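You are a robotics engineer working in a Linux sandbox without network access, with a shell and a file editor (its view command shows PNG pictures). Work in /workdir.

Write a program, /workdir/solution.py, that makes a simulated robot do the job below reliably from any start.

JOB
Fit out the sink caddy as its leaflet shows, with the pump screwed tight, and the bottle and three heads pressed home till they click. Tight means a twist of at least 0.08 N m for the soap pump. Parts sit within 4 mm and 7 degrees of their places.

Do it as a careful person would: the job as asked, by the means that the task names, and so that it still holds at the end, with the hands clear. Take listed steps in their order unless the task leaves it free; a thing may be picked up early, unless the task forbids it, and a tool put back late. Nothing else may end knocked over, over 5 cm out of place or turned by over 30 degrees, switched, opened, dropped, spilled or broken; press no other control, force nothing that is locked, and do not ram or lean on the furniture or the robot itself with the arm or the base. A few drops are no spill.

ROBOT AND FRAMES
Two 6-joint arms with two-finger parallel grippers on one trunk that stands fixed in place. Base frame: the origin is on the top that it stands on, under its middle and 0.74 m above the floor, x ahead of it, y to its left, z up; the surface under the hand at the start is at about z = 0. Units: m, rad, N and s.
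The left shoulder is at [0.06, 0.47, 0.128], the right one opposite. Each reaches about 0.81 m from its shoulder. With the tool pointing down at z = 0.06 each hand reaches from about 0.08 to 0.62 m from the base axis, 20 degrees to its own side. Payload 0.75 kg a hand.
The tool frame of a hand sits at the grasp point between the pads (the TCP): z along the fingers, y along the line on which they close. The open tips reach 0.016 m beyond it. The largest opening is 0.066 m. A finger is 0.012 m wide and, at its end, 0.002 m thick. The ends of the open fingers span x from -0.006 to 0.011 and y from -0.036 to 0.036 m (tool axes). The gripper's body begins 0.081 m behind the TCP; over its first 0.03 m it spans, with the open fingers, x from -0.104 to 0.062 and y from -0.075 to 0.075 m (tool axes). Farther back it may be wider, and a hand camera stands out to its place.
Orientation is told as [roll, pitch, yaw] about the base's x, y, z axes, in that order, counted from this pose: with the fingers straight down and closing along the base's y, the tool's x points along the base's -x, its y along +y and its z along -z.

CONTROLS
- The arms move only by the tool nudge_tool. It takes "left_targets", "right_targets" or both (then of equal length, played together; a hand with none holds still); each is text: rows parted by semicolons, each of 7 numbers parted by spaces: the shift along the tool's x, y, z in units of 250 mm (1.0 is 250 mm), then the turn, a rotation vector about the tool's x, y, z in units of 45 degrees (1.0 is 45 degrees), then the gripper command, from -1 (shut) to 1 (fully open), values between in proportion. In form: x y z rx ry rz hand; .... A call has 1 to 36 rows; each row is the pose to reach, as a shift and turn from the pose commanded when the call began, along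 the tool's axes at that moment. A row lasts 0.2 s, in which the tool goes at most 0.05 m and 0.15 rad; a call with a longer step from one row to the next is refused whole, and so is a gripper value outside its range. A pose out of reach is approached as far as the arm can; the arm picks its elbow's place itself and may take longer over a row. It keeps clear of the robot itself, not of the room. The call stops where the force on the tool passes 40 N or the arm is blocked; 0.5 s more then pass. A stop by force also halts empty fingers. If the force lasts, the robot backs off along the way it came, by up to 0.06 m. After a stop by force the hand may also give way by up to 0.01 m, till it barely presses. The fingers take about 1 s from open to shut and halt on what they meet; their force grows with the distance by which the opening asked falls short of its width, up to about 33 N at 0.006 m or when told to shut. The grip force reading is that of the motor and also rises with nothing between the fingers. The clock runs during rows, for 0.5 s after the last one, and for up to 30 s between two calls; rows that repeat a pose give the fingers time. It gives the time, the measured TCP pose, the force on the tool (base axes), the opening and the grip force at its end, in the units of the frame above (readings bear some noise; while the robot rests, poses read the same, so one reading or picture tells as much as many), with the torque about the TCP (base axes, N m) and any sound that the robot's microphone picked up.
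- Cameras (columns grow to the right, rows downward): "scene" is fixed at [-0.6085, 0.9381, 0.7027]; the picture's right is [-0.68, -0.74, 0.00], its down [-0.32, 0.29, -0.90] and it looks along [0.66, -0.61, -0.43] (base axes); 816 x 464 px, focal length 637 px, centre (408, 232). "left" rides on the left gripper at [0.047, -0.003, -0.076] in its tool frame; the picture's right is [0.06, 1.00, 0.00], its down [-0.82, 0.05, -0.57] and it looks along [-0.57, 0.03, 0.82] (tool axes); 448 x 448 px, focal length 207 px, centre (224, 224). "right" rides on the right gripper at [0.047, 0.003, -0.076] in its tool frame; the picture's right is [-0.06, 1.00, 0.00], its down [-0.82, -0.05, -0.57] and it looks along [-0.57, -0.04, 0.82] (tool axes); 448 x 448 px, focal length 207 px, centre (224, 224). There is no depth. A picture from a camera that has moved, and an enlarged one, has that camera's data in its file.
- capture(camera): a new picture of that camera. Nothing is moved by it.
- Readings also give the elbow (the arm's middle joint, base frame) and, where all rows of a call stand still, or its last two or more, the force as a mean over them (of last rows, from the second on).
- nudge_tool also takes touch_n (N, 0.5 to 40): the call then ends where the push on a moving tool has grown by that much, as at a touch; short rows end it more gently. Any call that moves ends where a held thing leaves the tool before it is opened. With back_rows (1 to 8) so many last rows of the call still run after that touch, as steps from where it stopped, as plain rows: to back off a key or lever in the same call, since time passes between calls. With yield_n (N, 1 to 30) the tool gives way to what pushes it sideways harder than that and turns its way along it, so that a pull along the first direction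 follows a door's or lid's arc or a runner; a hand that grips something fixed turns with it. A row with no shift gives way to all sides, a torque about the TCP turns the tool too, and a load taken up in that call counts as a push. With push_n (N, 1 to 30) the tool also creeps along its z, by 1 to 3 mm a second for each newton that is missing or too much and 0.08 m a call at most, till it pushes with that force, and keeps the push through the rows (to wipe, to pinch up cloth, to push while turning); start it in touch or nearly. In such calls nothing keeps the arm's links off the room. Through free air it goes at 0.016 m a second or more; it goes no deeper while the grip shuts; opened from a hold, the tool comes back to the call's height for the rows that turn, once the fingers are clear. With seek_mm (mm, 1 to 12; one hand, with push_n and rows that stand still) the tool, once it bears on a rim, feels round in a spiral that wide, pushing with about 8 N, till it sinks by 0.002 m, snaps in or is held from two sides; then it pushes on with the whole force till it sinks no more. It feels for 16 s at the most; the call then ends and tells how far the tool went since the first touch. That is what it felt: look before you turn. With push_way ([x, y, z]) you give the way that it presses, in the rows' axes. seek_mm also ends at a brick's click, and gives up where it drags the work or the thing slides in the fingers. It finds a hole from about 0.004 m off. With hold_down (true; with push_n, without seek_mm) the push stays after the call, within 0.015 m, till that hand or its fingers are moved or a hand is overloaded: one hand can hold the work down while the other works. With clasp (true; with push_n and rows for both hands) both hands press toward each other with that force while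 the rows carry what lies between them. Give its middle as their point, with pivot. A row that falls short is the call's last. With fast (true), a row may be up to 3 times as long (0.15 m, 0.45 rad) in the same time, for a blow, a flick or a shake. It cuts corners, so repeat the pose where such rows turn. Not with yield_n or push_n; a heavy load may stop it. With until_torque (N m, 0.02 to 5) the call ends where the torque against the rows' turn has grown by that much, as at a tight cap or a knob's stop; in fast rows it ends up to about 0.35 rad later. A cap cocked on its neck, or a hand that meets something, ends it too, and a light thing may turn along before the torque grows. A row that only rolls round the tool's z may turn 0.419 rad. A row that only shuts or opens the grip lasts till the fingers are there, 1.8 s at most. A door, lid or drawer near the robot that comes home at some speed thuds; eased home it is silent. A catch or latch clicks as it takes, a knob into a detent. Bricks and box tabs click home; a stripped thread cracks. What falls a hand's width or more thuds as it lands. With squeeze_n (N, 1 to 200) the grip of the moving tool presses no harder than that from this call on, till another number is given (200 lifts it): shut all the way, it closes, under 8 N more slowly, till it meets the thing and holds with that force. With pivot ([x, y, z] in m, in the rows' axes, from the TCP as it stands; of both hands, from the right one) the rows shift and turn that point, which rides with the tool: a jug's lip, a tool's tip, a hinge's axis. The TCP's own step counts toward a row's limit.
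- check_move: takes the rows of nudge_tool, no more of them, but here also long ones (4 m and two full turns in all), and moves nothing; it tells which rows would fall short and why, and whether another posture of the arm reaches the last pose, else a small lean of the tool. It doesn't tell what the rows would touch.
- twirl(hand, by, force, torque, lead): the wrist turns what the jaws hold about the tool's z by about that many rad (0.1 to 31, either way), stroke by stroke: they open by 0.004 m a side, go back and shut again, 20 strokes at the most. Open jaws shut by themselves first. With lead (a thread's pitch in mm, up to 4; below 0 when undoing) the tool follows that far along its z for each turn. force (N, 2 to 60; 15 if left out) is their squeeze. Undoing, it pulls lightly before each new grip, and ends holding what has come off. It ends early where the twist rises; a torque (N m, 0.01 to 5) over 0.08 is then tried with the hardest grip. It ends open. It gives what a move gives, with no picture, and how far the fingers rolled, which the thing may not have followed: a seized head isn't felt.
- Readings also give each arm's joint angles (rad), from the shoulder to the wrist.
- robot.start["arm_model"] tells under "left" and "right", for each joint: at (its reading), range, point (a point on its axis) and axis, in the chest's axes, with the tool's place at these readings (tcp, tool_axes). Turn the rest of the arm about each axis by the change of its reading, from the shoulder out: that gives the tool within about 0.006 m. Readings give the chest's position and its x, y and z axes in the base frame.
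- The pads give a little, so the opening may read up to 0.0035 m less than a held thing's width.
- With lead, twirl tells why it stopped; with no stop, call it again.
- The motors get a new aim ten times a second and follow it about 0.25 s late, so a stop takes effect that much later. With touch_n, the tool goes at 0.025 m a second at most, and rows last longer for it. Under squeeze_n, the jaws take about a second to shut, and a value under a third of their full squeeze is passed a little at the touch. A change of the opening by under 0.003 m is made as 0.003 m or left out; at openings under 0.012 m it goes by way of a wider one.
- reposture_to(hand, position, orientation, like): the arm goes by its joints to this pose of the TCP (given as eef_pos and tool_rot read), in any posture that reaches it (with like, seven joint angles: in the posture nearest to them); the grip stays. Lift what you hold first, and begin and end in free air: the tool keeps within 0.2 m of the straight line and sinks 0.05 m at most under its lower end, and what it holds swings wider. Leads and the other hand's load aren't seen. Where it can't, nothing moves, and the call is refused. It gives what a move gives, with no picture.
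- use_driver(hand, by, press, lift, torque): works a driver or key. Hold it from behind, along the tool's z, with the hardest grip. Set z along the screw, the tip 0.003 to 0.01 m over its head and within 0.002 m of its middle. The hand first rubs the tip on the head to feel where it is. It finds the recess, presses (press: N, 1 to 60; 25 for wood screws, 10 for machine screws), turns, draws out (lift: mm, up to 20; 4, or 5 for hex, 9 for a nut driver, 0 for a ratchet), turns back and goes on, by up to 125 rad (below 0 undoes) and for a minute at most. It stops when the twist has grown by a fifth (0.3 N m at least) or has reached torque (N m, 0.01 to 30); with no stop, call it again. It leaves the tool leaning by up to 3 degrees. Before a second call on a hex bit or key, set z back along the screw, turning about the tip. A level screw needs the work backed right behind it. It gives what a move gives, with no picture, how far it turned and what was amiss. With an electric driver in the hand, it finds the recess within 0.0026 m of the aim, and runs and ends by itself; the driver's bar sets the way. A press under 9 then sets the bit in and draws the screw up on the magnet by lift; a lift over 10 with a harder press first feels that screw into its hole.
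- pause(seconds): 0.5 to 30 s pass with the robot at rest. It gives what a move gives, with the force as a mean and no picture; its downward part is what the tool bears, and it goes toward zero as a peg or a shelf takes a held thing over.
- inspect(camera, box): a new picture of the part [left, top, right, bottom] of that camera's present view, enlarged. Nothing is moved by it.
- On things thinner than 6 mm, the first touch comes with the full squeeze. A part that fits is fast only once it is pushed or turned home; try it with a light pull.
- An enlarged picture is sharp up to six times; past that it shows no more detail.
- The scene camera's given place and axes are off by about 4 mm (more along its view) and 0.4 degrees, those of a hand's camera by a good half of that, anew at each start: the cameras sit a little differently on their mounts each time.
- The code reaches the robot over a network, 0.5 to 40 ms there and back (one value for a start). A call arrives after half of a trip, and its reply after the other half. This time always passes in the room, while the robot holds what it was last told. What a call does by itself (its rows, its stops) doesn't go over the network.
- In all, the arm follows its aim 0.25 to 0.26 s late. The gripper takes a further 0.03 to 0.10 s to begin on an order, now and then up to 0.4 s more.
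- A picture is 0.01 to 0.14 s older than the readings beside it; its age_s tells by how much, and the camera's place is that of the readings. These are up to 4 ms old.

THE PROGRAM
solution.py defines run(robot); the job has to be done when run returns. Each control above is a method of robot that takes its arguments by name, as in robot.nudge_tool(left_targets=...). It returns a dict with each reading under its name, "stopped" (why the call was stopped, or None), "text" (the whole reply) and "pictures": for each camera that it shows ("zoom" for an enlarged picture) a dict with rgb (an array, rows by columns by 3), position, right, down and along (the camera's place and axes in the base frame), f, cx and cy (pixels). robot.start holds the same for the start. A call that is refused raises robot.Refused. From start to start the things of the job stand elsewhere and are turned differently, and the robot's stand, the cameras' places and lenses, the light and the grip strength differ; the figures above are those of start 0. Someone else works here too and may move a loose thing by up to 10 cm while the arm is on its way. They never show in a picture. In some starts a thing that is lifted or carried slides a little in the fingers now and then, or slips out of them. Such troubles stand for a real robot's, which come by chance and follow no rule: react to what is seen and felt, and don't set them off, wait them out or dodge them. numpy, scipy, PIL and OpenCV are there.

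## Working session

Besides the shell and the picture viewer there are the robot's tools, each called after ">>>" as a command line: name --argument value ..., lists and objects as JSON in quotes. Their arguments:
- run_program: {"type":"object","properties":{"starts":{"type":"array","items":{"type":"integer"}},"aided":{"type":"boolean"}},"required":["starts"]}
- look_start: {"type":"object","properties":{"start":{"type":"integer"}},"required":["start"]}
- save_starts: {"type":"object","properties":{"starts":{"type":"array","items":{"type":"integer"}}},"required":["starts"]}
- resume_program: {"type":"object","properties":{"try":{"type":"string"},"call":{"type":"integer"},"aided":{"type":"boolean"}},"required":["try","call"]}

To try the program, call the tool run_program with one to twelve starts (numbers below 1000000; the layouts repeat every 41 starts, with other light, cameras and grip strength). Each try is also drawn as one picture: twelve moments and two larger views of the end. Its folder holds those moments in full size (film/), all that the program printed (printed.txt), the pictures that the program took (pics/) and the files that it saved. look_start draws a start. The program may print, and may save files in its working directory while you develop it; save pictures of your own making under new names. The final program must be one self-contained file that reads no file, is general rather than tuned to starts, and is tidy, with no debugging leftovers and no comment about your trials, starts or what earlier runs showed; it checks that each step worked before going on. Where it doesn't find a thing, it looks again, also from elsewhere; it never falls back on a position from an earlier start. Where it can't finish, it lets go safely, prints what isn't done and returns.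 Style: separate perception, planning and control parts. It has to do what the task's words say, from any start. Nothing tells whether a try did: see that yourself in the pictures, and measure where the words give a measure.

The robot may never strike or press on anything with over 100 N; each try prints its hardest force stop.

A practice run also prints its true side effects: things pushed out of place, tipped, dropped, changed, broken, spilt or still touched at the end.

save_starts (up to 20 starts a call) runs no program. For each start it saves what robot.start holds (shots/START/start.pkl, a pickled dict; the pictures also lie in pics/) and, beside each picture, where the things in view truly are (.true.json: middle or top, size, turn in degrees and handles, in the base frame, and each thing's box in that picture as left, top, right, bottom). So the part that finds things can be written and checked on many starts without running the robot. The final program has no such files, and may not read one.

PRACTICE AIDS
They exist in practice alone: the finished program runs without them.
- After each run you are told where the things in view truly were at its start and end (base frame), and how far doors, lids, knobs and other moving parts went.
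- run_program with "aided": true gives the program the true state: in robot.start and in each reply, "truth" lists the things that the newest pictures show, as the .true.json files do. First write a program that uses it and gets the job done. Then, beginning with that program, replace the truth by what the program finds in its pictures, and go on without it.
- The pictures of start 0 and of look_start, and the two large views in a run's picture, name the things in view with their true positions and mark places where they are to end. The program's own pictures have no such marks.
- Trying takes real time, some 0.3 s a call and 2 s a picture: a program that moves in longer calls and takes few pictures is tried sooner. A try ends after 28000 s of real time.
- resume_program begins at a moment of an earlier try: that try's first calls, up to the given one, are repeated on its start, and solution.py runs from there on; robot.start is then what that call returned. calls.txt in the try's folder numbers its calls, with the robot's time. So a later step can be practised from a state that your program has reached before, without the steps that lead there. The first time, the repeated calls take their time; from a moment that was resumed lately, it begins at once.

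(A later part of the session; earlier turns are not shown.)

>>> run_program --starts '[514,515,516,517,518,520,521,522,524,526,527,528]'

```text
start 514: the program ran to its end; ended at 1615 s after 1090 calls; force stops 0; side effects: none; picture: runs/095_start514/film.png
truly, at the start (base frame, m): sink caddy middle [0.34, -0.1, 0.021], turned -90.0 degrees; caddy divider middle [0.444, 0.228, 0.032], turned -104.0 degrees; caddy divider middle [0.433, 0.184, 0.032], turned -104.0 degrees; washing-up pad middle [0.459, 0.353, 0.013], turned -35.0 degrees; washing-up pad middle [0.242, 0.228, 0.013], turned 85.0 degrees; washing-up pad middle [0.453, 0.015, 0.013], turned 113.0 degrees; dish brush handle middle [0.432, -0.335, 0.054], turned -63.0 degrees; cup brush handle middle [0.513, -0.398, 0.064], turned -96.0 degrees; dish soap bottle middle [0.116, -0.064, 0.027], turned -16.0 degrees; soap pump middle [0.223, -0.117, 0.017], turned -106.0 degrees; pump head middle [0.204, 0.08, 0.011], turned 145.0 degrees; dish brush head middle [0.54, -0.52, 0.022], turned -18.0 degrees; cup brush head middle [0.364, -0.391, 0.02], turned 143.0 degrees; packing block middle [0.433, 0.184, 0.034], turned -104.0 degrees; caddy leaflet middle [0.619, -0.142, 0.133], turned -90.0 degrees
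truly, at the end (base frame, m): sink caddy middle [0.34, -0.1, 0.021], turned -90.0 degrees; caddy divider middle [0.339, -0.095, 0.038], turned -90.0 degrees; caddy divider middle [0.339, -0.061, 0.038], turned -90.0 degrees; washing-up pad middle [0.338, -0.044, 0.053], turned 90.0 degrees; washing-up pad middle [0.338, -0.079, 0.053], turned 89.0 degrees; washing-up pad middle [0.339, -0.114, 0.053], turned -90.0 degrees; dish brush handle middle [0.34, -0.162, 0.064], turned -23.0 degrees; cup brush handle middle [0.339, -0.217, 0.074], turned 103.0 degrees; dish soap bottle middle [0.339, 0.014, 0.058], turned 180.0 degrees; soap pump middle [0.339, 0.014, 0.083], turned 159.0 degrees; pump head middle [0.339, 0.0, 0.133], turned -90.0 degrees; dish brush head middle [0.34, -0.162, 0.127], turned 13.0 degrees; cup brush head middle [0.339, -0.218, 0.155], turned -120.0 degrees; packing block middle [0.433, 0.186, 0.034], turned -104.0 degrees
Trying again: the blue pad does not sit right yet.
Trying again: the red pad is not where it was expected.
All parts are fitted.

start 515: the program ran to its end; ended at 1564 s after 1093 calls; force stops 1, the hardest at 40 N; side effects: none; picture: runs/095_start515/film.png
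truly, at the start (base frame, m): sink caddy middle [0.419, -0.032, 0.021], turned 97.0 degrees; caddy divider middle [0.341, 0.382, 0.032], turned -55.0 degrees; caddy divider middle [0.367, 0.345, 0.032], turned -55.0 degrees; washing-up pad middle [0.212, 0.182, 0.013], turned -41.0 degrees; washing-up pad middle [0.14, -0.003, 0.013], turned -10.0 degrees; washing-up pad middle [0.254, -0.046, 0.013], turned -66.0 degrees; dish brush handle middle [0.292, -0.249, 0.054], turned -102.0 degrees; cup brush handle middle [0.342, -0.276, 0.064], turned -121.0 degrees; dish soap bottle middle [0.201, 0.355, 0.027], turned -44.0 degrees; soap pump middle [0.552, 0.366, 0.017], turned 68.0 degrees; pump head middle [0.442, -0.346, 0.011], turned 23.0 degrees; dish brush head middle [0.521, -0.288, 0.022], turned -170.0 degrees; cup brush head middle [0.404, -0.276, 0.02], turned -96.0 degrees; packing block middle [0.367, 0.345, 0.034], turned -55.0 degrees; caddy leaflet middle [0.615, 0.005, 0.133], turned -93.0 degrees
truly, at the end (base frame, m): sink caddy middle [0.418, -0.031, 0.021], turned 97.0 degrees; caddy divider middle [0.419, -0.036, 0.038], turned 97.0 degrees; caddy divider middle [0.422, -0.071, 0.038], turned -83.0 degrees; washing-up pad middle [0.425, -0.088, 0.053], turned -80.0 degrees; washing-up pad middle [0.42, -0.054, 0.053], turned -83.0 degrees; washing-up pad middle [0.417, -0.019, 0.053], turned -79.0 degrees; dish brush handle middle [0.411, 0.031, 0.064], turned -81.0 degrees; cup brush handle middle [0.403, 0.086, 0.074], turned -21.0 degrees; dish soap bottle middle [0.431, -0.144, 0.058], turned 7.0 degrees; soap pump middle [0.431, -0.144, 0.083], turned 150.0 degrees; pump head middle [0.429, -0.13, 0.133], turned 97.0 degrees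; dish brush head middle [0.411, 0.031, 0.127], turned -115.0 degrees; cup brush head middle [0.403, 0.086, 0.156], turned -66.0 degrees; packing block middle [0.366, 0.346, 0.034], turned -56.0 degrees
Trying again: stopped in row 2 (left hand): the force on the tool passed its limit at 40 N (the readings are from after the stop); the commanded pose is now the measured one.
Trying again: the blue pad does not sit right yet.
All parts are fitted.

start 516: the program ran to its end; ended at 1664 s after 1100 calls; force stops 0; side effects: none; picture: runs/095_start516/film.png
truly, at the start (base frame, m): sink caddy middle [0.418, -0.086, 0.021], turned 98.0 degrees; caddy divider middle [0.42, 0.238, 0.032], turned -86.0 degrees; caddy divider middle [0.423, 0.193, 0.032], turned -86.0 degrees; washing-up pad middle [0.279, 0.074, 0.013], turned 105.0 degrees; washing-up pad middle [0.184, 0.173, 0.013], turned 35.0 degrees; washing-up pad middle [0.383, 0.355, 0.013], turned -21.0 degrees; dish brush handle middle [0.443, -0.358, 0.054], turned -59.0 degrees; cup brush handle middle [0.489, -0.435, 0.064], turned -60.0 degrees; dish soap bottle middle [0.125, -0.219, 0.027], turned -47.0 degrees; soap pump middle [0.523, 0.316, 0.017], turned -45.0 degrees; pump head middle [0.272, -0.07, 0.011], turned 22.0 degrees; dish brush head middle [0.246, -0.434, 0.022], turned -73.0 degrees; cup brush head middle [0.278, -0.233, 0.02], turned -42.0 degrees; packing block middle [0.423, 0.193, 0.034], turned -86.0 degrees; caddy leaflet middle [0.609, -0.074, 0.133], turned -91.0 degrees
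truly, at the end (base frame, m): sink caddy middle [0.418, -0.086, 0.021], turned 97.0 degrees; caddy divider middle [0.418, -0.091, 0.038], turned 97.0 degrees; caddy divider middle [0.422, -0.126, 0.038], turned 97.0 degrees; washing-up pad middle [0.425, -0.142, 0.053], turned -80.0 degrees; washing-up pad middle [0.42, -0.107, 0.053], turned -82.0 degrees; washing-up pad middle [0.416, -0.073, 0.053], turned 101.0 degrees; dish brush handle middle [0.41, -0.024, 0.064], turned -26.0 degrees; cup brush handle middle [0.404, 0.031, 0.074], turned 7.0 degrees; dish soap bottle middle [0.432, -0.198, 0.058], turned -84.0 degrees; soap pump middle [0.432, -0.198, 0.083], turned 139.0 degrees; pump head middle [0.43, -0.185, 0.133], turned 97.0 degrees; dish brush head middle [0.41, -0.024, 0.127], turned 127.0 degrees; cup brush head middle [0.404, 0.031, 0.155], turned -142.0 degrees; packing block middle [0.423, 0.193, 0.034], turned -86.0 degrees
All parts are fitted.

start 517: the program ran to its end; ended at 1509 s after 1031 calls; force stops 0; side effects: none; picture: runs/095_start517/film.png
truly, at the start (base frame, m): sink caddy middle [0.361, 0.007, 0.021], turned 86.0 degrees; caddy divider middle [0.436, 0.406, 0.032], turned -109.0 degrees; caddy divider middle [0.421, 0.363, 0.032], turned -109.0 degrees; washing-up pad middle [0.263, 0.367, 0.013], turned -130.0 degrees; washing-up pad middle [0.41, 0.229, 0.013], turned -171.0 degrees; washing-up pad middle [0.175, 0.24, 0.013], turned -166.0 degrees; dish brush handle middle [0.243, -0.172, 0.054], turned -125.0 degrees; cup brush handle middle [0.394, -0.228, 0.064], turned -82.0 degrees; dish soap bottle middle [-0.004, 0.258, 0.027], turned 169.0 degrees; soap pump middle [0.135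, 0.101, 0.017], turned 130.0 degrees; pump head middle [0.245, -0.051, 0.011], turned 43.0 degrees; dish brush head middle [0.139, -0.079, 0.022], turned -39.0 degrees; cup brush head middle [0.173, -0.348, 0.02], turned 163.0 degrees; caddy leaflet middle [0.561, -0.042, 0.133], turned -92.0 degrees; packing block middle [0.421, 0.363, 0.034], turned -109.0 degrees
truly, at the end (base frame, m): sink caddy middle [0.358, 0.008, 0.021], turned 85.0 degrees; caddy divider middle [0.358, 0.003, 0.038], turned -95.0 degrees; caddy divider middle [0.355, -0.032, 0.038], turned -95.0 degrees; washing-up pad middle [0.353, -0.05, 0.053], turned 86.0 degrees; washing-up pad middle [0.357, -0.013, 0.053], turned 84.0 degrees; washing-up pad middle [0.36, 0.023, 0.053], turned 86.0 degrees; dish brush handle middle [0.363, 0.07, 0.064], turned -158.0 degrees; cup brush handle middle [0.368, 0.126, 0.074], turned -106.0 degrees; dish soap bottle middle [0.349, -0.105, 0.058], turned 85.0 degrees; soap pump middle [0.349, -0.105, 0.083], turned -61.0 degrees; pump head middle [0.35, -0.092, 0.133], turned 85.0 degrees; dish brush head middle [0.363, 0.07, 0.127], turned -134.0 degrees; cup brush head middle [0.368, 0.126, 0.155], turned -94.0 degrees; packing block middle [0.42, 0.363, 0.034], turned -109.0 degrees
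All parts are fitted.

start 518: the program ran to its end; ended at 1624 s after 1116 calls; force stops 0; side effects: none; picture: runs/095_start518/film.png
truly, at the start (base frame, m): sink caddy middle [0.139, 0.266, 0.021], turned -16.0 degrees; caddy divider middle [0.39, 0.325, 0.032], turned -92.0 degrees; caddy divider middle [0.389, 0.28, 0.032], turned -92.0 degrees; washing-up pad middle [0.193, 0.08, 0.013], turned -149.0 degrees; washing-up pad middle [0.302, 0.114, 0.013], turned -9.0 degrees; washing-up pad middle [0.134, -0.113, 0.013], turned -34.0 degrees; dish brush handle middle [0.384, -0.318, 0.054], turned -92.0 degrees; cup brush handle middle [0.245, -0.378, 0.064], turned -67.0 degrees; dish soap bottle middle [0.195, -0.239, 0.027], turned 64.0 degrees; soap pump middle [0.4, -0.067, 0.017], turned -50.0 degrees; pump head middle [0.286, -0.26, 0.011], turned 167.0 degrees; dish brush head middle [0.301, -0.002, 0.022], turned -67.0 degrees; cup brush head middle [0.063, -0.25, 0.02], turned 57.0 degrees; packing block middle [0.389, 0.28, 0.034], turned -92.0 degrees; caddy leaflet middle [0.569, -0.041, 0.133], turned -90.0 degrees
truly, at the end (base frame, m): sink caddy middle [0.139, 0.266, 0.021], turned -16.0 degrees; caddy divider middle [0.135, 0.266, 0.038], turned 164.0 degrees; caddy divider middle [0.101, 0.277, 0.038], turned -17.0 degrees; washing-up pad middle [0.085, 0.282, 0.053], turned -16.0 degrees; washing-up pad middle [0.118, 0.271, 0.053], turned 163.0 degrees; washing-up pad middle [0.151, 0.264, 0.053], turned 164.0 degrees; dish brush handle middle [0.198, 0.249, 0.064], turned 173.0 degrees; cup brush handle middle [0.252, 0.233, 0.074], turned 107.0 degrees; dish soap bottle middle [0.03, 0.298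, 0.058], turned -16.0 degrees; soap pump middle [0.03, 0.298, 0.083], turned -21.0 degrees; pump head middle [0.043, 0.294, 0.133], turned -16.0 degrees; dish brush head middle [0.198, 0.249, 0.127], turned 168.0 degrees; cup brush head middle [0.252, 0.233, 0.155], turned -97.0 degrees; packing block middle [0.389, 0.28, 0.034], turned -92.0 degrees
Trying again: the cup head is not where it was expected.
All parts are fitted.

start 520: the program ran to its end; ended at 1567 s after 1064 calls; force stops 0; side effects: none; picture: runs/095_start520/film.png
truly, at the start (base frame, m): sink caddy middle [0.386, -0.056, 0.021], turned -110.0 degrees; caddy divider middle [0.421, 0.241, 0.032], turned -92.0 degrees; caddy divider middle [0.419, 0.196, 0.032], turned -92.0 degrees; washing-up pad middle [0.249, 0.366, 0.013], turned -177.0 degrees; washing-up pad middle [0.148, 0.243, 0.013], turned -2.0 degrees; washing-up pad middle [0.476, 0.367, 0.013], turned 145.0 degrees; dish brush handle middle [0.369, -0.389, 0.054], turned -113.0 degrees; cup brush handle middle [0.457, -0.409, 0.064], turned -66.0 degrees; dish soap bottle middle [0.128, -0.108, 0.027], turned -55.0 degrees; soap pump middle [0.138, 0.094, 0.017], turned 47.0 degrees; pump head middle [0.236, -0.19, 0.011], turned 85.0 degrees; dish brush head middle [0.44, -0.313, 0.022], turned -141.0 degrees; cup brush head middle [0.229, -0.307, 0.02], turned -119.0 degrees; packing block middle [0.419, 0.196, 0.034], turned -92.0 degrees; caddy leaflet middle [0.608, -0.03, 0.133], turned -92.0 degrees
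truly, at the end (base frame, m): sink caddy middle [0.384, -0.056, 0.021], turned -109.0 degrees; caddy divider middle [0.385, -0.052, 0.038], turned -109.0 degrees; caddy divider middle [0.397, -0.019, 0.038], turned -109.0 degrees; washing-up pad middle [0.405, -0.002, 0.053], turned 69.0 degrees; washing-up pad middle [0.391, -0.036, 0.053], turned -109.0 degrees; washing-up pad middle [0.379, -0.068, 0.053], turned 72.0 degrees; dish brush handle middle [0.364, -0.115, 0.064], turned -115.0 degrees; cup brush handle middle [0.344, -0.167, 0.074], turned -30.0 degrees; dish soap bottle middle [0.422, 0.05, 0.058], turned -110.0 degrees; soap pump middle [0.422, 0.05, 0.083], turned -152.0 degrees; pump head middle [0.417, 0.038, 0.133], turned -109.0 degrees; dish brush head middle [0.364, -0.115, 0.127], turned 143.0 degrees; cup brush head middle [0.345, -0.167, 0.155], turned -46.0 degrees; packing block middle [0.419, 0.197, 0.034], turned -92.0 degrees
All parts are fitted.

start 521: the program ran to its end; ended at 1723 s after 1225 calls; force stops 0; side effects: none; picture: runs/095_start521/film.png
truly, at the start (base frame, m): sink caddy middle [0.299, -0.067, 0.021], turned -92.0 degrees; caddy divider middle [0.36, 0.295, 0.032], turned -90.0 degrees; caddy divider middle [0.36, 0.25, 0.032], turned -90.0 degrees; washing-up pad middle [0.41, 0.114, 0.013], turned -65.0 degrees; washing-up pad middle [0.192, 0.107, 0.013], turned -43.0 degrees; washing-up pad middle [0.386, 0.395, 0.013], turned -44.0 degrees; dish brush handle middle [0.394, -0.25, 0.054], turned -89.0 degrees; cup brush handle middle [0.275, -0.417, 0.064], turned -92.0 degrees; dish soap bottle middle [0.405, 0.015, 0.027], turned -106.0 degrees; soap pump middle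 [0.103, 0.256, 0.017], turned -78.0 degrees; pump head middle [0.068, 0.058, 0.011], turned 94.0 degrees; dish brush head middle [0.141, -0.024, 0.022], turned -162.0 degrees; cup brush head middle [0.112, -0.147, 0.02], turned 170.0 degrees; packing block middle [0.36, 0.25, 0.034], turned -90.0 degrees; caddy leaflet middle [0.564, -0.096, 0.133], turned -89.0 degrees
truly, at the end (base frame, m): sink caddy middle [0.298, -0.067, 0.021], turned -92.0 degrees; caddy divider middle [0.298, -0.062, 0.038], turned -92.0 degrees; caddy divider middle [0.299, -0.027, 0.038], turned -92.0 degrees; washing-up pad middle [0.301, -0.009, 0.053], turned 88.0 degrees; washing-up pad middle [0.299, -0.044, 0.053], turned 88.0 degrees; washing-up pad middle [0.296, -0.082, 0.053], turned -93.0 degrees; dish brush handle middle [0.297, -0.129, 0.064], turned -167.0 degrees; cup brush handle middle [0.295, -0.184, 0.074], turned -24.0 degrees; dish soap bottle middle [0.302, 0.046, 0.058], turned 177.0 degrees; soap pump middle [0.302, 0.046, 0.083], turned 8.0 degrees; pump head middle [0.302, 0.033, 0.133], turned -91.0 degrees; dish brush head middle [0.297, -0.129, 0.127], turned 0.0 degrees; cup brush head middle [0.295, -0.184, 0.155], turned -33.0 degrees; packing block middle [0.36, 0.254, 0.034], turned -90.0 degrees
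Trying again: the pump is not where it was expected.
Trying again: no way was found to bring the pump to its place.
Trying again: the pump is not where it was expected.
All parts are fitted.

start 522: the program ran to its end; ended at 1559 s after 1039 calls; force stops 0; side effects: none; picture: runs/095_start522/film.png
truly, at the start (base frame, m): sink caddy middle [0.345, -0.055, 0.021], turned -80.0 degrees; caddy divider middle [0.41, 0.345, 0.032], turned -90.0 degrees; caddy divider middle [0.41, 0.3, 0.032], turned -90.0 degrees; washing-up pad middle [0.618, 0.263, 0.013], turned 79.0 degrees; washing-up pad middle [0.227, 0.28, 0.013], turned 23.0 degrees; washing-up pad middle [0.138, -0.057, 0.013], turned 81.0 degrees; dish brush handle middle [0.406, -0.253, 0.054], turned -89.0 degrees; cup brush handle middle [0.398, -0.311, 0.064], turned -93.0 degrees; dish soap bottle middle [0.104, 0.154, 0.027], turned 6.0 degrees; soap pump middle [0.341, 0.492, 0.017], turned -48.0 degrees; pump head middle [0.192, -0.187, 0.011], turned -143.0 degrees; dish brush head middle [0.272, -0.306, 0.022], turned -22.0 degrees; cup brush head middle [0.475, -0.326, 0.02], turned 67.0 degrees; packing block middle [0.41, 0.3, 0.034], turned -90.0 degrees; caddy leaflet middle [0.576, -0.026, 0.133], turned -96.0 degrees
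truly, at the end (base frame, m): sink caddy middle [0.344, -0.054, 0.021], turned -80.0 degrees; caddy divider middle [0.342, -0.05, 0.038], turned 100.0 degrees; caddy divider middle [0.337, -0.016, 0.038], turned -80.0 degrees; washing-up pad middle [0.334, 0.001, 0.053], turned 100.0 degrees; washing-up pad middle [0.341, -0.033, 0.053], turned 100.0 degrees; washing-up pad middle [0.347, -0.068, 0.053], turned 103.0 degrees; dish brush handle middle [0.355, -0.116, 0.064], turned -173.0 degrees; cup brush handle middle [0.366, -0.17, 0.074], turned -32.0 degrees; dish soap bottle middle [0.324, 0.057, 0.058], turned -170.0 degrees; soap pump middle [0.324, 0.057, 0.083], turned 173.0 degrees; pump head middle [0.326, 0.044, 0.134], turned -80.0 degrees; dish brush head middle [0.355, -0.116, 0.127], turned -80.0 degrees; cup brush head middle [0.366, -0.17, 0.155], turned -155.0 degrees; packing block middle [0.41, 0.3, 0.034], turned -90.0 degrees
All parts are fitted.

start 524: the program ran to its end; ended at 1703 s after 1159 calls; force stops 0; side effects: none; picture: runs/095_start524/film.png
truly, at the start (base frame, m): sink caddy middle [0.279, -0.095, 0.021], turned -97.0 degrees; caddy divider middle [0.43, 0.281, 0.032], turned -85.0 degrees; caddy divider middle [0.434, 0.236, 0.032], turned -85.0 degrees; washing-up pad middle [0.03, 0.205, 0.013], turned 129.0 degrees; washing-up pad middle [0.255, 0.403, 0.013], turned -5.0 degrees; washing-up pad middle [0.416, 0.085, 0.043], turned 65.0 degrees; dish brush handle middle [0.381, -0.202, 0.054], turned -93.0 degrees; cup brush handle middle [0.499, -0.292, 0.064], turned -74.0 degrees; dish soap bottle middle [0.314, 0.12, 0.027], turned -11.0 degrees; soap pump middle [0.413, -0.015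, 0.017], turned -65.0 degrees; pump head middle [0.456, -0.117, 0.011], turned 158.0 degrees; dish brush head middle [0.328, -0.405, 0.022], turned 39.0 degrees; cup brush head middle [0.178, -0.314, 0.02], turned -29.0 degrees; packing block middle [0.434, 0.236, 0.034], turned -85.0 degrees; caddy leaflet middle [0.613, 0.004, 0.133], turned -88.0 degrees
truly, at the end (base frame, m): sink caddy middle [0.278, -0.094, 0.021], turned -96.0 degrees; caddy divider middle [0.279, -0.089, 0.038], turned -96.0 degrees; caddy divider middle [0.283, -0.054, 0.038], turned -96.0 degrees; washing-up pad middle [0.284, -0.038, 0.053], turned 84.0 degrees; washing-up pad middle [0.28, -0.073, 0.053], turned -96.0 degrees; washing-up pad middle [0.279, -0.107, 0.053], turned 86.0 degrees; dish brush handle middle [0.271, -0.156, 0.064], turned -147.0 degrees; cup brush handle middle [0.266, -0.212, 0.074], turned 157.0 degrees; dish soap bottle middle [0.291, 0.018, 0.058], turned 82.0 degrees; soap pump middle [0.291, 0.018, 0.083], turned 131.0 degrees; pump head middle [0.289, 0.005, 0.133], turned -96.0 degrees; dish brush head middle [0.271, -0.156, 0.127], turned -49.0 degrees; cup brush head middle [0.266, -0.212, 0.156], turned 114.0 degrees; packing block middle [0.433, 0.237, 0.034], turned -85.0 degrees
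Trying again: the pump is not where it was expected.
Trying again: the blue pad does not sit right yet.
All parts are fitted.

start 526: the program ran to its end; ended at 1570 s after 1069 calls; force stops 0; side effects: none; picture: runs/095_start526/film.png
truly, at the start (base frame, m): sink caddy middle [0.301, -0.044, 0.021], turned -82.0 degrees; caddy divider middle [0.41, 0.295, 0.032], turned -90.0 degrees; caddy divider middle [0.41, 0.25, 0.032], turned -90.0 degrees; washing-up pad middle [0.113, 0.245, 0.013], turned 90.0 degrees; washing-up pad middle [0.547, 0.269, 0.013], turned 151.0 degrees; washing-up pad middle [0.298, 0.258, 0.013], turned -166.0 degrees; dish brush handle middle [0.449, -0.18, 0.054], turned -99.0 degrees; cup brush handle middle [0.32, -0.313, 0.064], turned -77.0 degrees; dish soap bottle middle [0.166, 0.118, 0.027], turned 170.0 degrees; soap pump middle [0.439, 0.04, 0.017], turned -23.0 degrees; pump head middle [0.123, -0.121, 0.011], turned -150.0 degrees; dish brush head middle [0.456, -0.241, 0.022], turned -78.0 degrees; cup brush head middle [0.418, -0.348, 0.02], turned -127.0 degrees; packing block middle [0.41, 0.25, 0.034], turned -90.0 degrees; caddy leaflet middle [0.607, -0.045, 0.133], turned -91.0 degrees
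truly, at the end (base frame, m): sink caddy middle [0.3, -0.043, 0.021], turned -82.0 degrees; caddy divider middle [0.299, -0.039, 0.038], turned -82.0 degrees; caddy divider middle [0.294, -0.005, 0.038], turned -82.0 degrees; washing-up pad middle [0.291, 0.014, 0.053], turned 99.0 degrees; washing-up pad middle [0.297, -0.023, 0.053], turned -82.0 degrees; washing-up pad middle [0.302, -0.057, 0.053], turned -80.0 degrees; dish brush handle middle [0.309, -0.105, 0.064], turned 139.0 degrees; cup brush handle middle [0.318, -0.159, 0.074], turned 12.0 degrees; dish soap bottle middle [0.284, 0.069, 0.058], turned -171.0 degrees; soap pump middle [0.284, 0.069, 0.083], turned -139.0 degrees; pump head middle [0.286, 0.055, 0.133], turned -81.0 degrees; dish brush head middle [0.309, -0.105, 0.127], turned -15.0 degrees; cup brush head middle [0.318, -0.16, 0.155], turned -111.0 degrees; packing block middle [0.41, 0.249, 0.034], turned -90.0 degrees
Trying again: the pump is not where it was expected.
All parts are fitted.

start 527: the program ran to its end; ended at 1683 s after 1149 calls; force stops 0; side effects: none; picture: runs/095_start527/film.png
truly, at the start (base frame, m): sink caddy middle [0.389, -0.149, 0.021], turned 76.0 degrees; caddy divider middle [0.436, 0.158, 0.032], turned -113.0 degrees; caddy divider middle [0.419, 0.116, 0.032], turned -113.0 degrees; washing-up pad middle [0.255, 0.274, 0.013], turned -173.0 degrees; washing-up pad middle [0.228, -0.186, 0.013], turned -11.0 degrees; washing-up pad middle [0.554, 0.206, 0.013], turned -41.0 degrees; dish brush handle middle [0.377, -0.344, 0.054], turned -57.0 degrees; cup brush handle middle [0.325, -0.354, 0.064], turned -84.0 degrees; dish soap bottle middle [0.149, 0.112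, 0.027], turned -71.0 degrees; soap pump middle [0.409, 0.32, 0.017], turned -100.0 degrees; pump head middle [0.117, -0.082, 0.011], turned -40.0 degrees; cup brush head middle [0.328, -0.473, 0.02], turned 166.0 degrees; packing block middle [0.419, 0.116, 0.034], turned -113.0 degrees; caddy leaflet middle [0.615, -0.123, 0.133], turned -93.0 degrees
truly, at the end (base frame, m): sink caddy middle [0.389, -0.149, 0.021], turned 76.0 degrees; caddy divider middle [0.387, -0.153, 0.038], turned 76.0 degrees; caddy divider middle [0.379, -0.187, 0.038], turned 76.0 degrees; washing-up pad middle [0.375, -0.205, 0.053], turned 78.0 degrees; washing-up pad middle [0.384, -0.169, 0.053], turned -103.0 degrees; washing-up pad middle [0.393, -0.135, 0.053], turned 76.0 degrees; dish brush handle middle [0.404, -0.089, 0.064], turned 149.0 degrees; cup brush handle middle [0.419, -0.034, 0.074], turned -68.0 degrees; dish soap bottle middle [0.361, -0.258, 0.058], turned -14.0 degrees; soap pump middle [0.361, -0.258, 0.083], turned -2.0 degrees; pump head middle [0.365, -0.245, 0.133], turned 76.0 degrees; dish brush head middle [0.404, -0.089, 0.127], turned -20.0 degrees; cup brush head middle [0.419, -0.034, 0.155], turned -116.0 degrees
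Trying again: the pump is not where it was expected.
All parts are fitted.

start 528: the program ran to its end; ended at 1736 s after 1180 calls; force stops 0; side effects: none; picture: runs/095_start528/film.png
truly, at the start (base frame, m): sink caddy middle [0.305, -0.132, 0.021], turned 92.0 degrees; caddy divider middle [0.37, 0.156, 0.032], turned -91.0 degrees; caddy divider middle [0.369, 0.111, 0.032], turned -91.0 degrees; washing-up pad middle [0.178, 0.054, 0.013], turned 163.0 degrees; washing-up pad middle [0.439, -0.05, 0.013], turned -122.0 degrees; washing-up pad middle [0.128, -0.071, 0.013], turned 72.0 degrees; dish brush handle middle [0.408, -0.363, 0.054], turned -79.0 degrees; cup brush handle middle [0.405, -0.413, 0.064], turned -108.0 degrees; dish soap bottle middle [0.416, -0.18, 0.027], turned -95.0 degrees; soap pump middle [0.314, 0.344, 0.017], turned -168.0 degrees; pump head middle [0.17, -0.187, 0.011], turned 9.0 degrees; dish brush head middle [0.234, -0.374, 0.022], turned -61.0 degrees; cup brush head middle [0.13, -0.277, 0.02], turned -50.0 degrees; packing block middle [0.369, 0.111, 0.034], turned -91.0 degrees; caddy leaflet middle [0.603, -0.087, 0.133], turned -91.0 degrees
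truly, at the end (base frame, m): sink caddy middle [0.305, -0.131, 0.021], turned 92.0 degrees; caddy divider middle [0.305, -0.135, 0.038], turned 93.0 degrees; caddy divider middle [0.306, -0.17, 0.038], turned 92.0 degrees; washing-up pad middle [0.307, -0.188, 0.053], turned 92.0 degrees; washing-up pad middle [0.306, -0.151, 0.053], turned -88.0 degrees; washing-up pad middle [0.303, -0.117, 0.053], turned -87.0 degrees; dish brush handle middle [0.303, -0.069, 0.064], turned -48.0 degrees; cup brush handle middle [0.301, -0.013, 0.074], turned 11.0 degrees; dish soap bottle middle [0.31, -0.244, 0.058], turned -88.0 degrees; soap pump middle [0.31, -0.244, 0.083], turned 87.0 degrees; pump head middle [0.309, -0.23, 0.133], turned 92.0 degrees; dish brush head middle [0.303, -0.069, 0.127], turned 60.0 degrees; cup brush head middle [0.301, -0.013, 0.155], turned -132.0 degrees
Trying again: the yellow pad is not where it was expected.
All parts are fitted.
```

```bash
cd /workdir && ls -d runs/095_* && ls runs/095_start514 && cmp solution.py runs/095_start514/solution.py && echo same && wc solution.py && cat runs/095_start514/printed.txt | head -60
```

```text
runs/095_start514
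runs/095_start515
runs/095_start516
runs/095_start517
runs/095_start518
runs/095_start520
runs/095_start521
runs/095_start522
runs/095_start524
runs/095_start526
runs/095_start527
runs/095_start528
calls.txt
film
film.png
pics
printed.txt
solution.py
same
  3232  19562 163065 solution.py
Trying again: the blue pad does not sit right yet.
Trying again: the red pad is not where it was expected.
All parts are fitted.
```

```bash
cd /workdir && cat dev/ev.py | head -100; ls runs/095_start515; ls runs/095_start515/film
```

```text
import sys,glob,pickle,re,numpy as np
WANT={'caddy divider':[(-39.5,38),(-4.5,38)],'washing-up pad':[(-57,53),(-22,53),(13,53)],'dish soap bottle':[(-113,58)],'soap pump':[(-113,83)],'pump head':[(-99.5,133.3)],
'dish brush handle':[(62,63.5)],'cup brush handle':[(118,73.5)],'dish brush head':[(62,126.7)],'cup brush head':[(118,155)]}
def judge(T):
    c=next(t for t in T if t['name']=='sink caddy'); a=np.radians(c['yaw']); R=np.array([[np.cos(a),np.sin(a),0],[-np.sin(a),np.cos(a),0],[0,0,1]]); out=[]
    for n,W in WANT.items():
        G=sorted([((R@(np.array(t['centre'])-[*c['centre'][:2],0]))*1e3,t) for t in T if t['name']==n],key=lambda x:x[0][0])
        if len(G)!=len(W): out.append((n,99,0,0,None)); continue
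        for (p,t),(x,z) in zip(G,W):
            per={'caddy divider':180,'washing-up pad':180,'dish soap bottle':90,'pump head':360}.get(n); yaw=(t['yaw']-c['yaw']+per/2)%per-per/2 if per else 0
            d=p-[x,0,z]; out.append((n,np.linalg.norm(d),yaw,min(t['tilt'],180-t['tilt']),d.round(1)))
    return out
if __name__=='__main__':
  for run in sorted(glob.glob('/workdir/runs/%03d_start*'%int(sys.argv[1])),key=lambda r:int(r.split('start')[1])):
    L=open(run+'/log.txt').read(); print('==',run.split('/')[-1],(re.findall('END.*',L) or ['running'])[0])
    try: print('  ',open(run+'/printed.txt').read().strip().replace('\n',' | ')[:600])
    except Exception: pass
    try: TT=pickle.load(open(run+'/truths.pkl','rb'))
    except Exception: continue
    if not TT: continue
    T=max((t for n,t in TT[-40:][::-1]),key=len); J=judge(T)
    print('   worst %.1f mm %.0f deg;'%(max(j[1] for j in J),max(np.hypot(j[2],j[3]) for j in J)),[(j[0],j[4],j[2],j[3]) for j in J if j[1]>3 or np.hypot(j[2],j[3])>4])
calls.txt
film
film.png
pics
printed.txt
solution.py
00_0s.png
01_39s.png
02_98s.png
03_148s.png
04_255s.png
05_365s.png
06_566s.png
07_773s.png
08_954s.png
09_1116s.png
10_1378s.png
11_1564s.png
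```

```bash
cd /workdir && ls runs/095_start514/pics | head -8; ls runs/095_start514/pics | wc -l; ls runs/095_start514/pics | tail -5; ls runs/095_start514/film; tail -5 runs/095_start514/calls.txt | cut -c1-300; find runs/095_* -name '*true*' | head; for d in runs/095_*; do echo $d: $(cat $d/printed.txt | tr '\n' '|'); done
```

```text
000_left.json
000_left.png
000_right.json
000_right.png
000_scene.json
000_scene.png
009_left.json
009_left.png
626
996_right.png
997_zoom.json
997_zoom.png
998_zoom.json
998_zoom.png
00_0s.png
01_55s.png
02_97s.png
03_166s.png
04_275s.png
05_380s.png
06_589s.png
07_770s.png
08_950s.png
09_1171s.png
10_1369s.png
11_1615s.png
1086 1610.5 s nudge_tool
1087 1611.2 s nudge_tool
1088 1612.9 s nudge_tool
1089 1614.4 s nudge_tool
1090 1615.1 s nudge_tool
runs/095_start514: Trying again: the blue pad does not sit right yet.|Trying again: the red pad is not where it was expected.|All parts are fitted.|
runs/095_start515: Trying again: stopped in row 2 (left hand): the force on the tool passed its limit at 40 N (the readings are from after the stop); the commanded pose is now the measured one.|Trying again: the blue pad does not sit right yet.|All parts are fitted.|
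runs/095_start516: All parts are fitted.|
runs/095_start517: All parts are fitted.|
runs/095_start518: Trying again: the cup head is not where it was expected.|All parts are fitted.|
runs/095_start520: All parts are fitted.|
runs/095_start521: Trying again: the pump is not where it was expected.|Trying again: no way was found to bring the pump to its place.|Trying again: the pump is not where it was expected.|All parts are fitted.|
runs/095_start522: All parts are fitted.|
runs/095_start524: Trying again: the pump is not where it was expected.|Trying again: the blue pad does not sit right yet.|All parts are fitted.|
runs/095_start526: Trying again: the pump is not where it was expected.|All parts are fitted.|
runs/095_start527: Trying again: the pump is not where it was expected.|All parts are fitted.|
runs/095_start528: Trying again: the yellow pad is not where it was expected.|All parts are fitted.|
```

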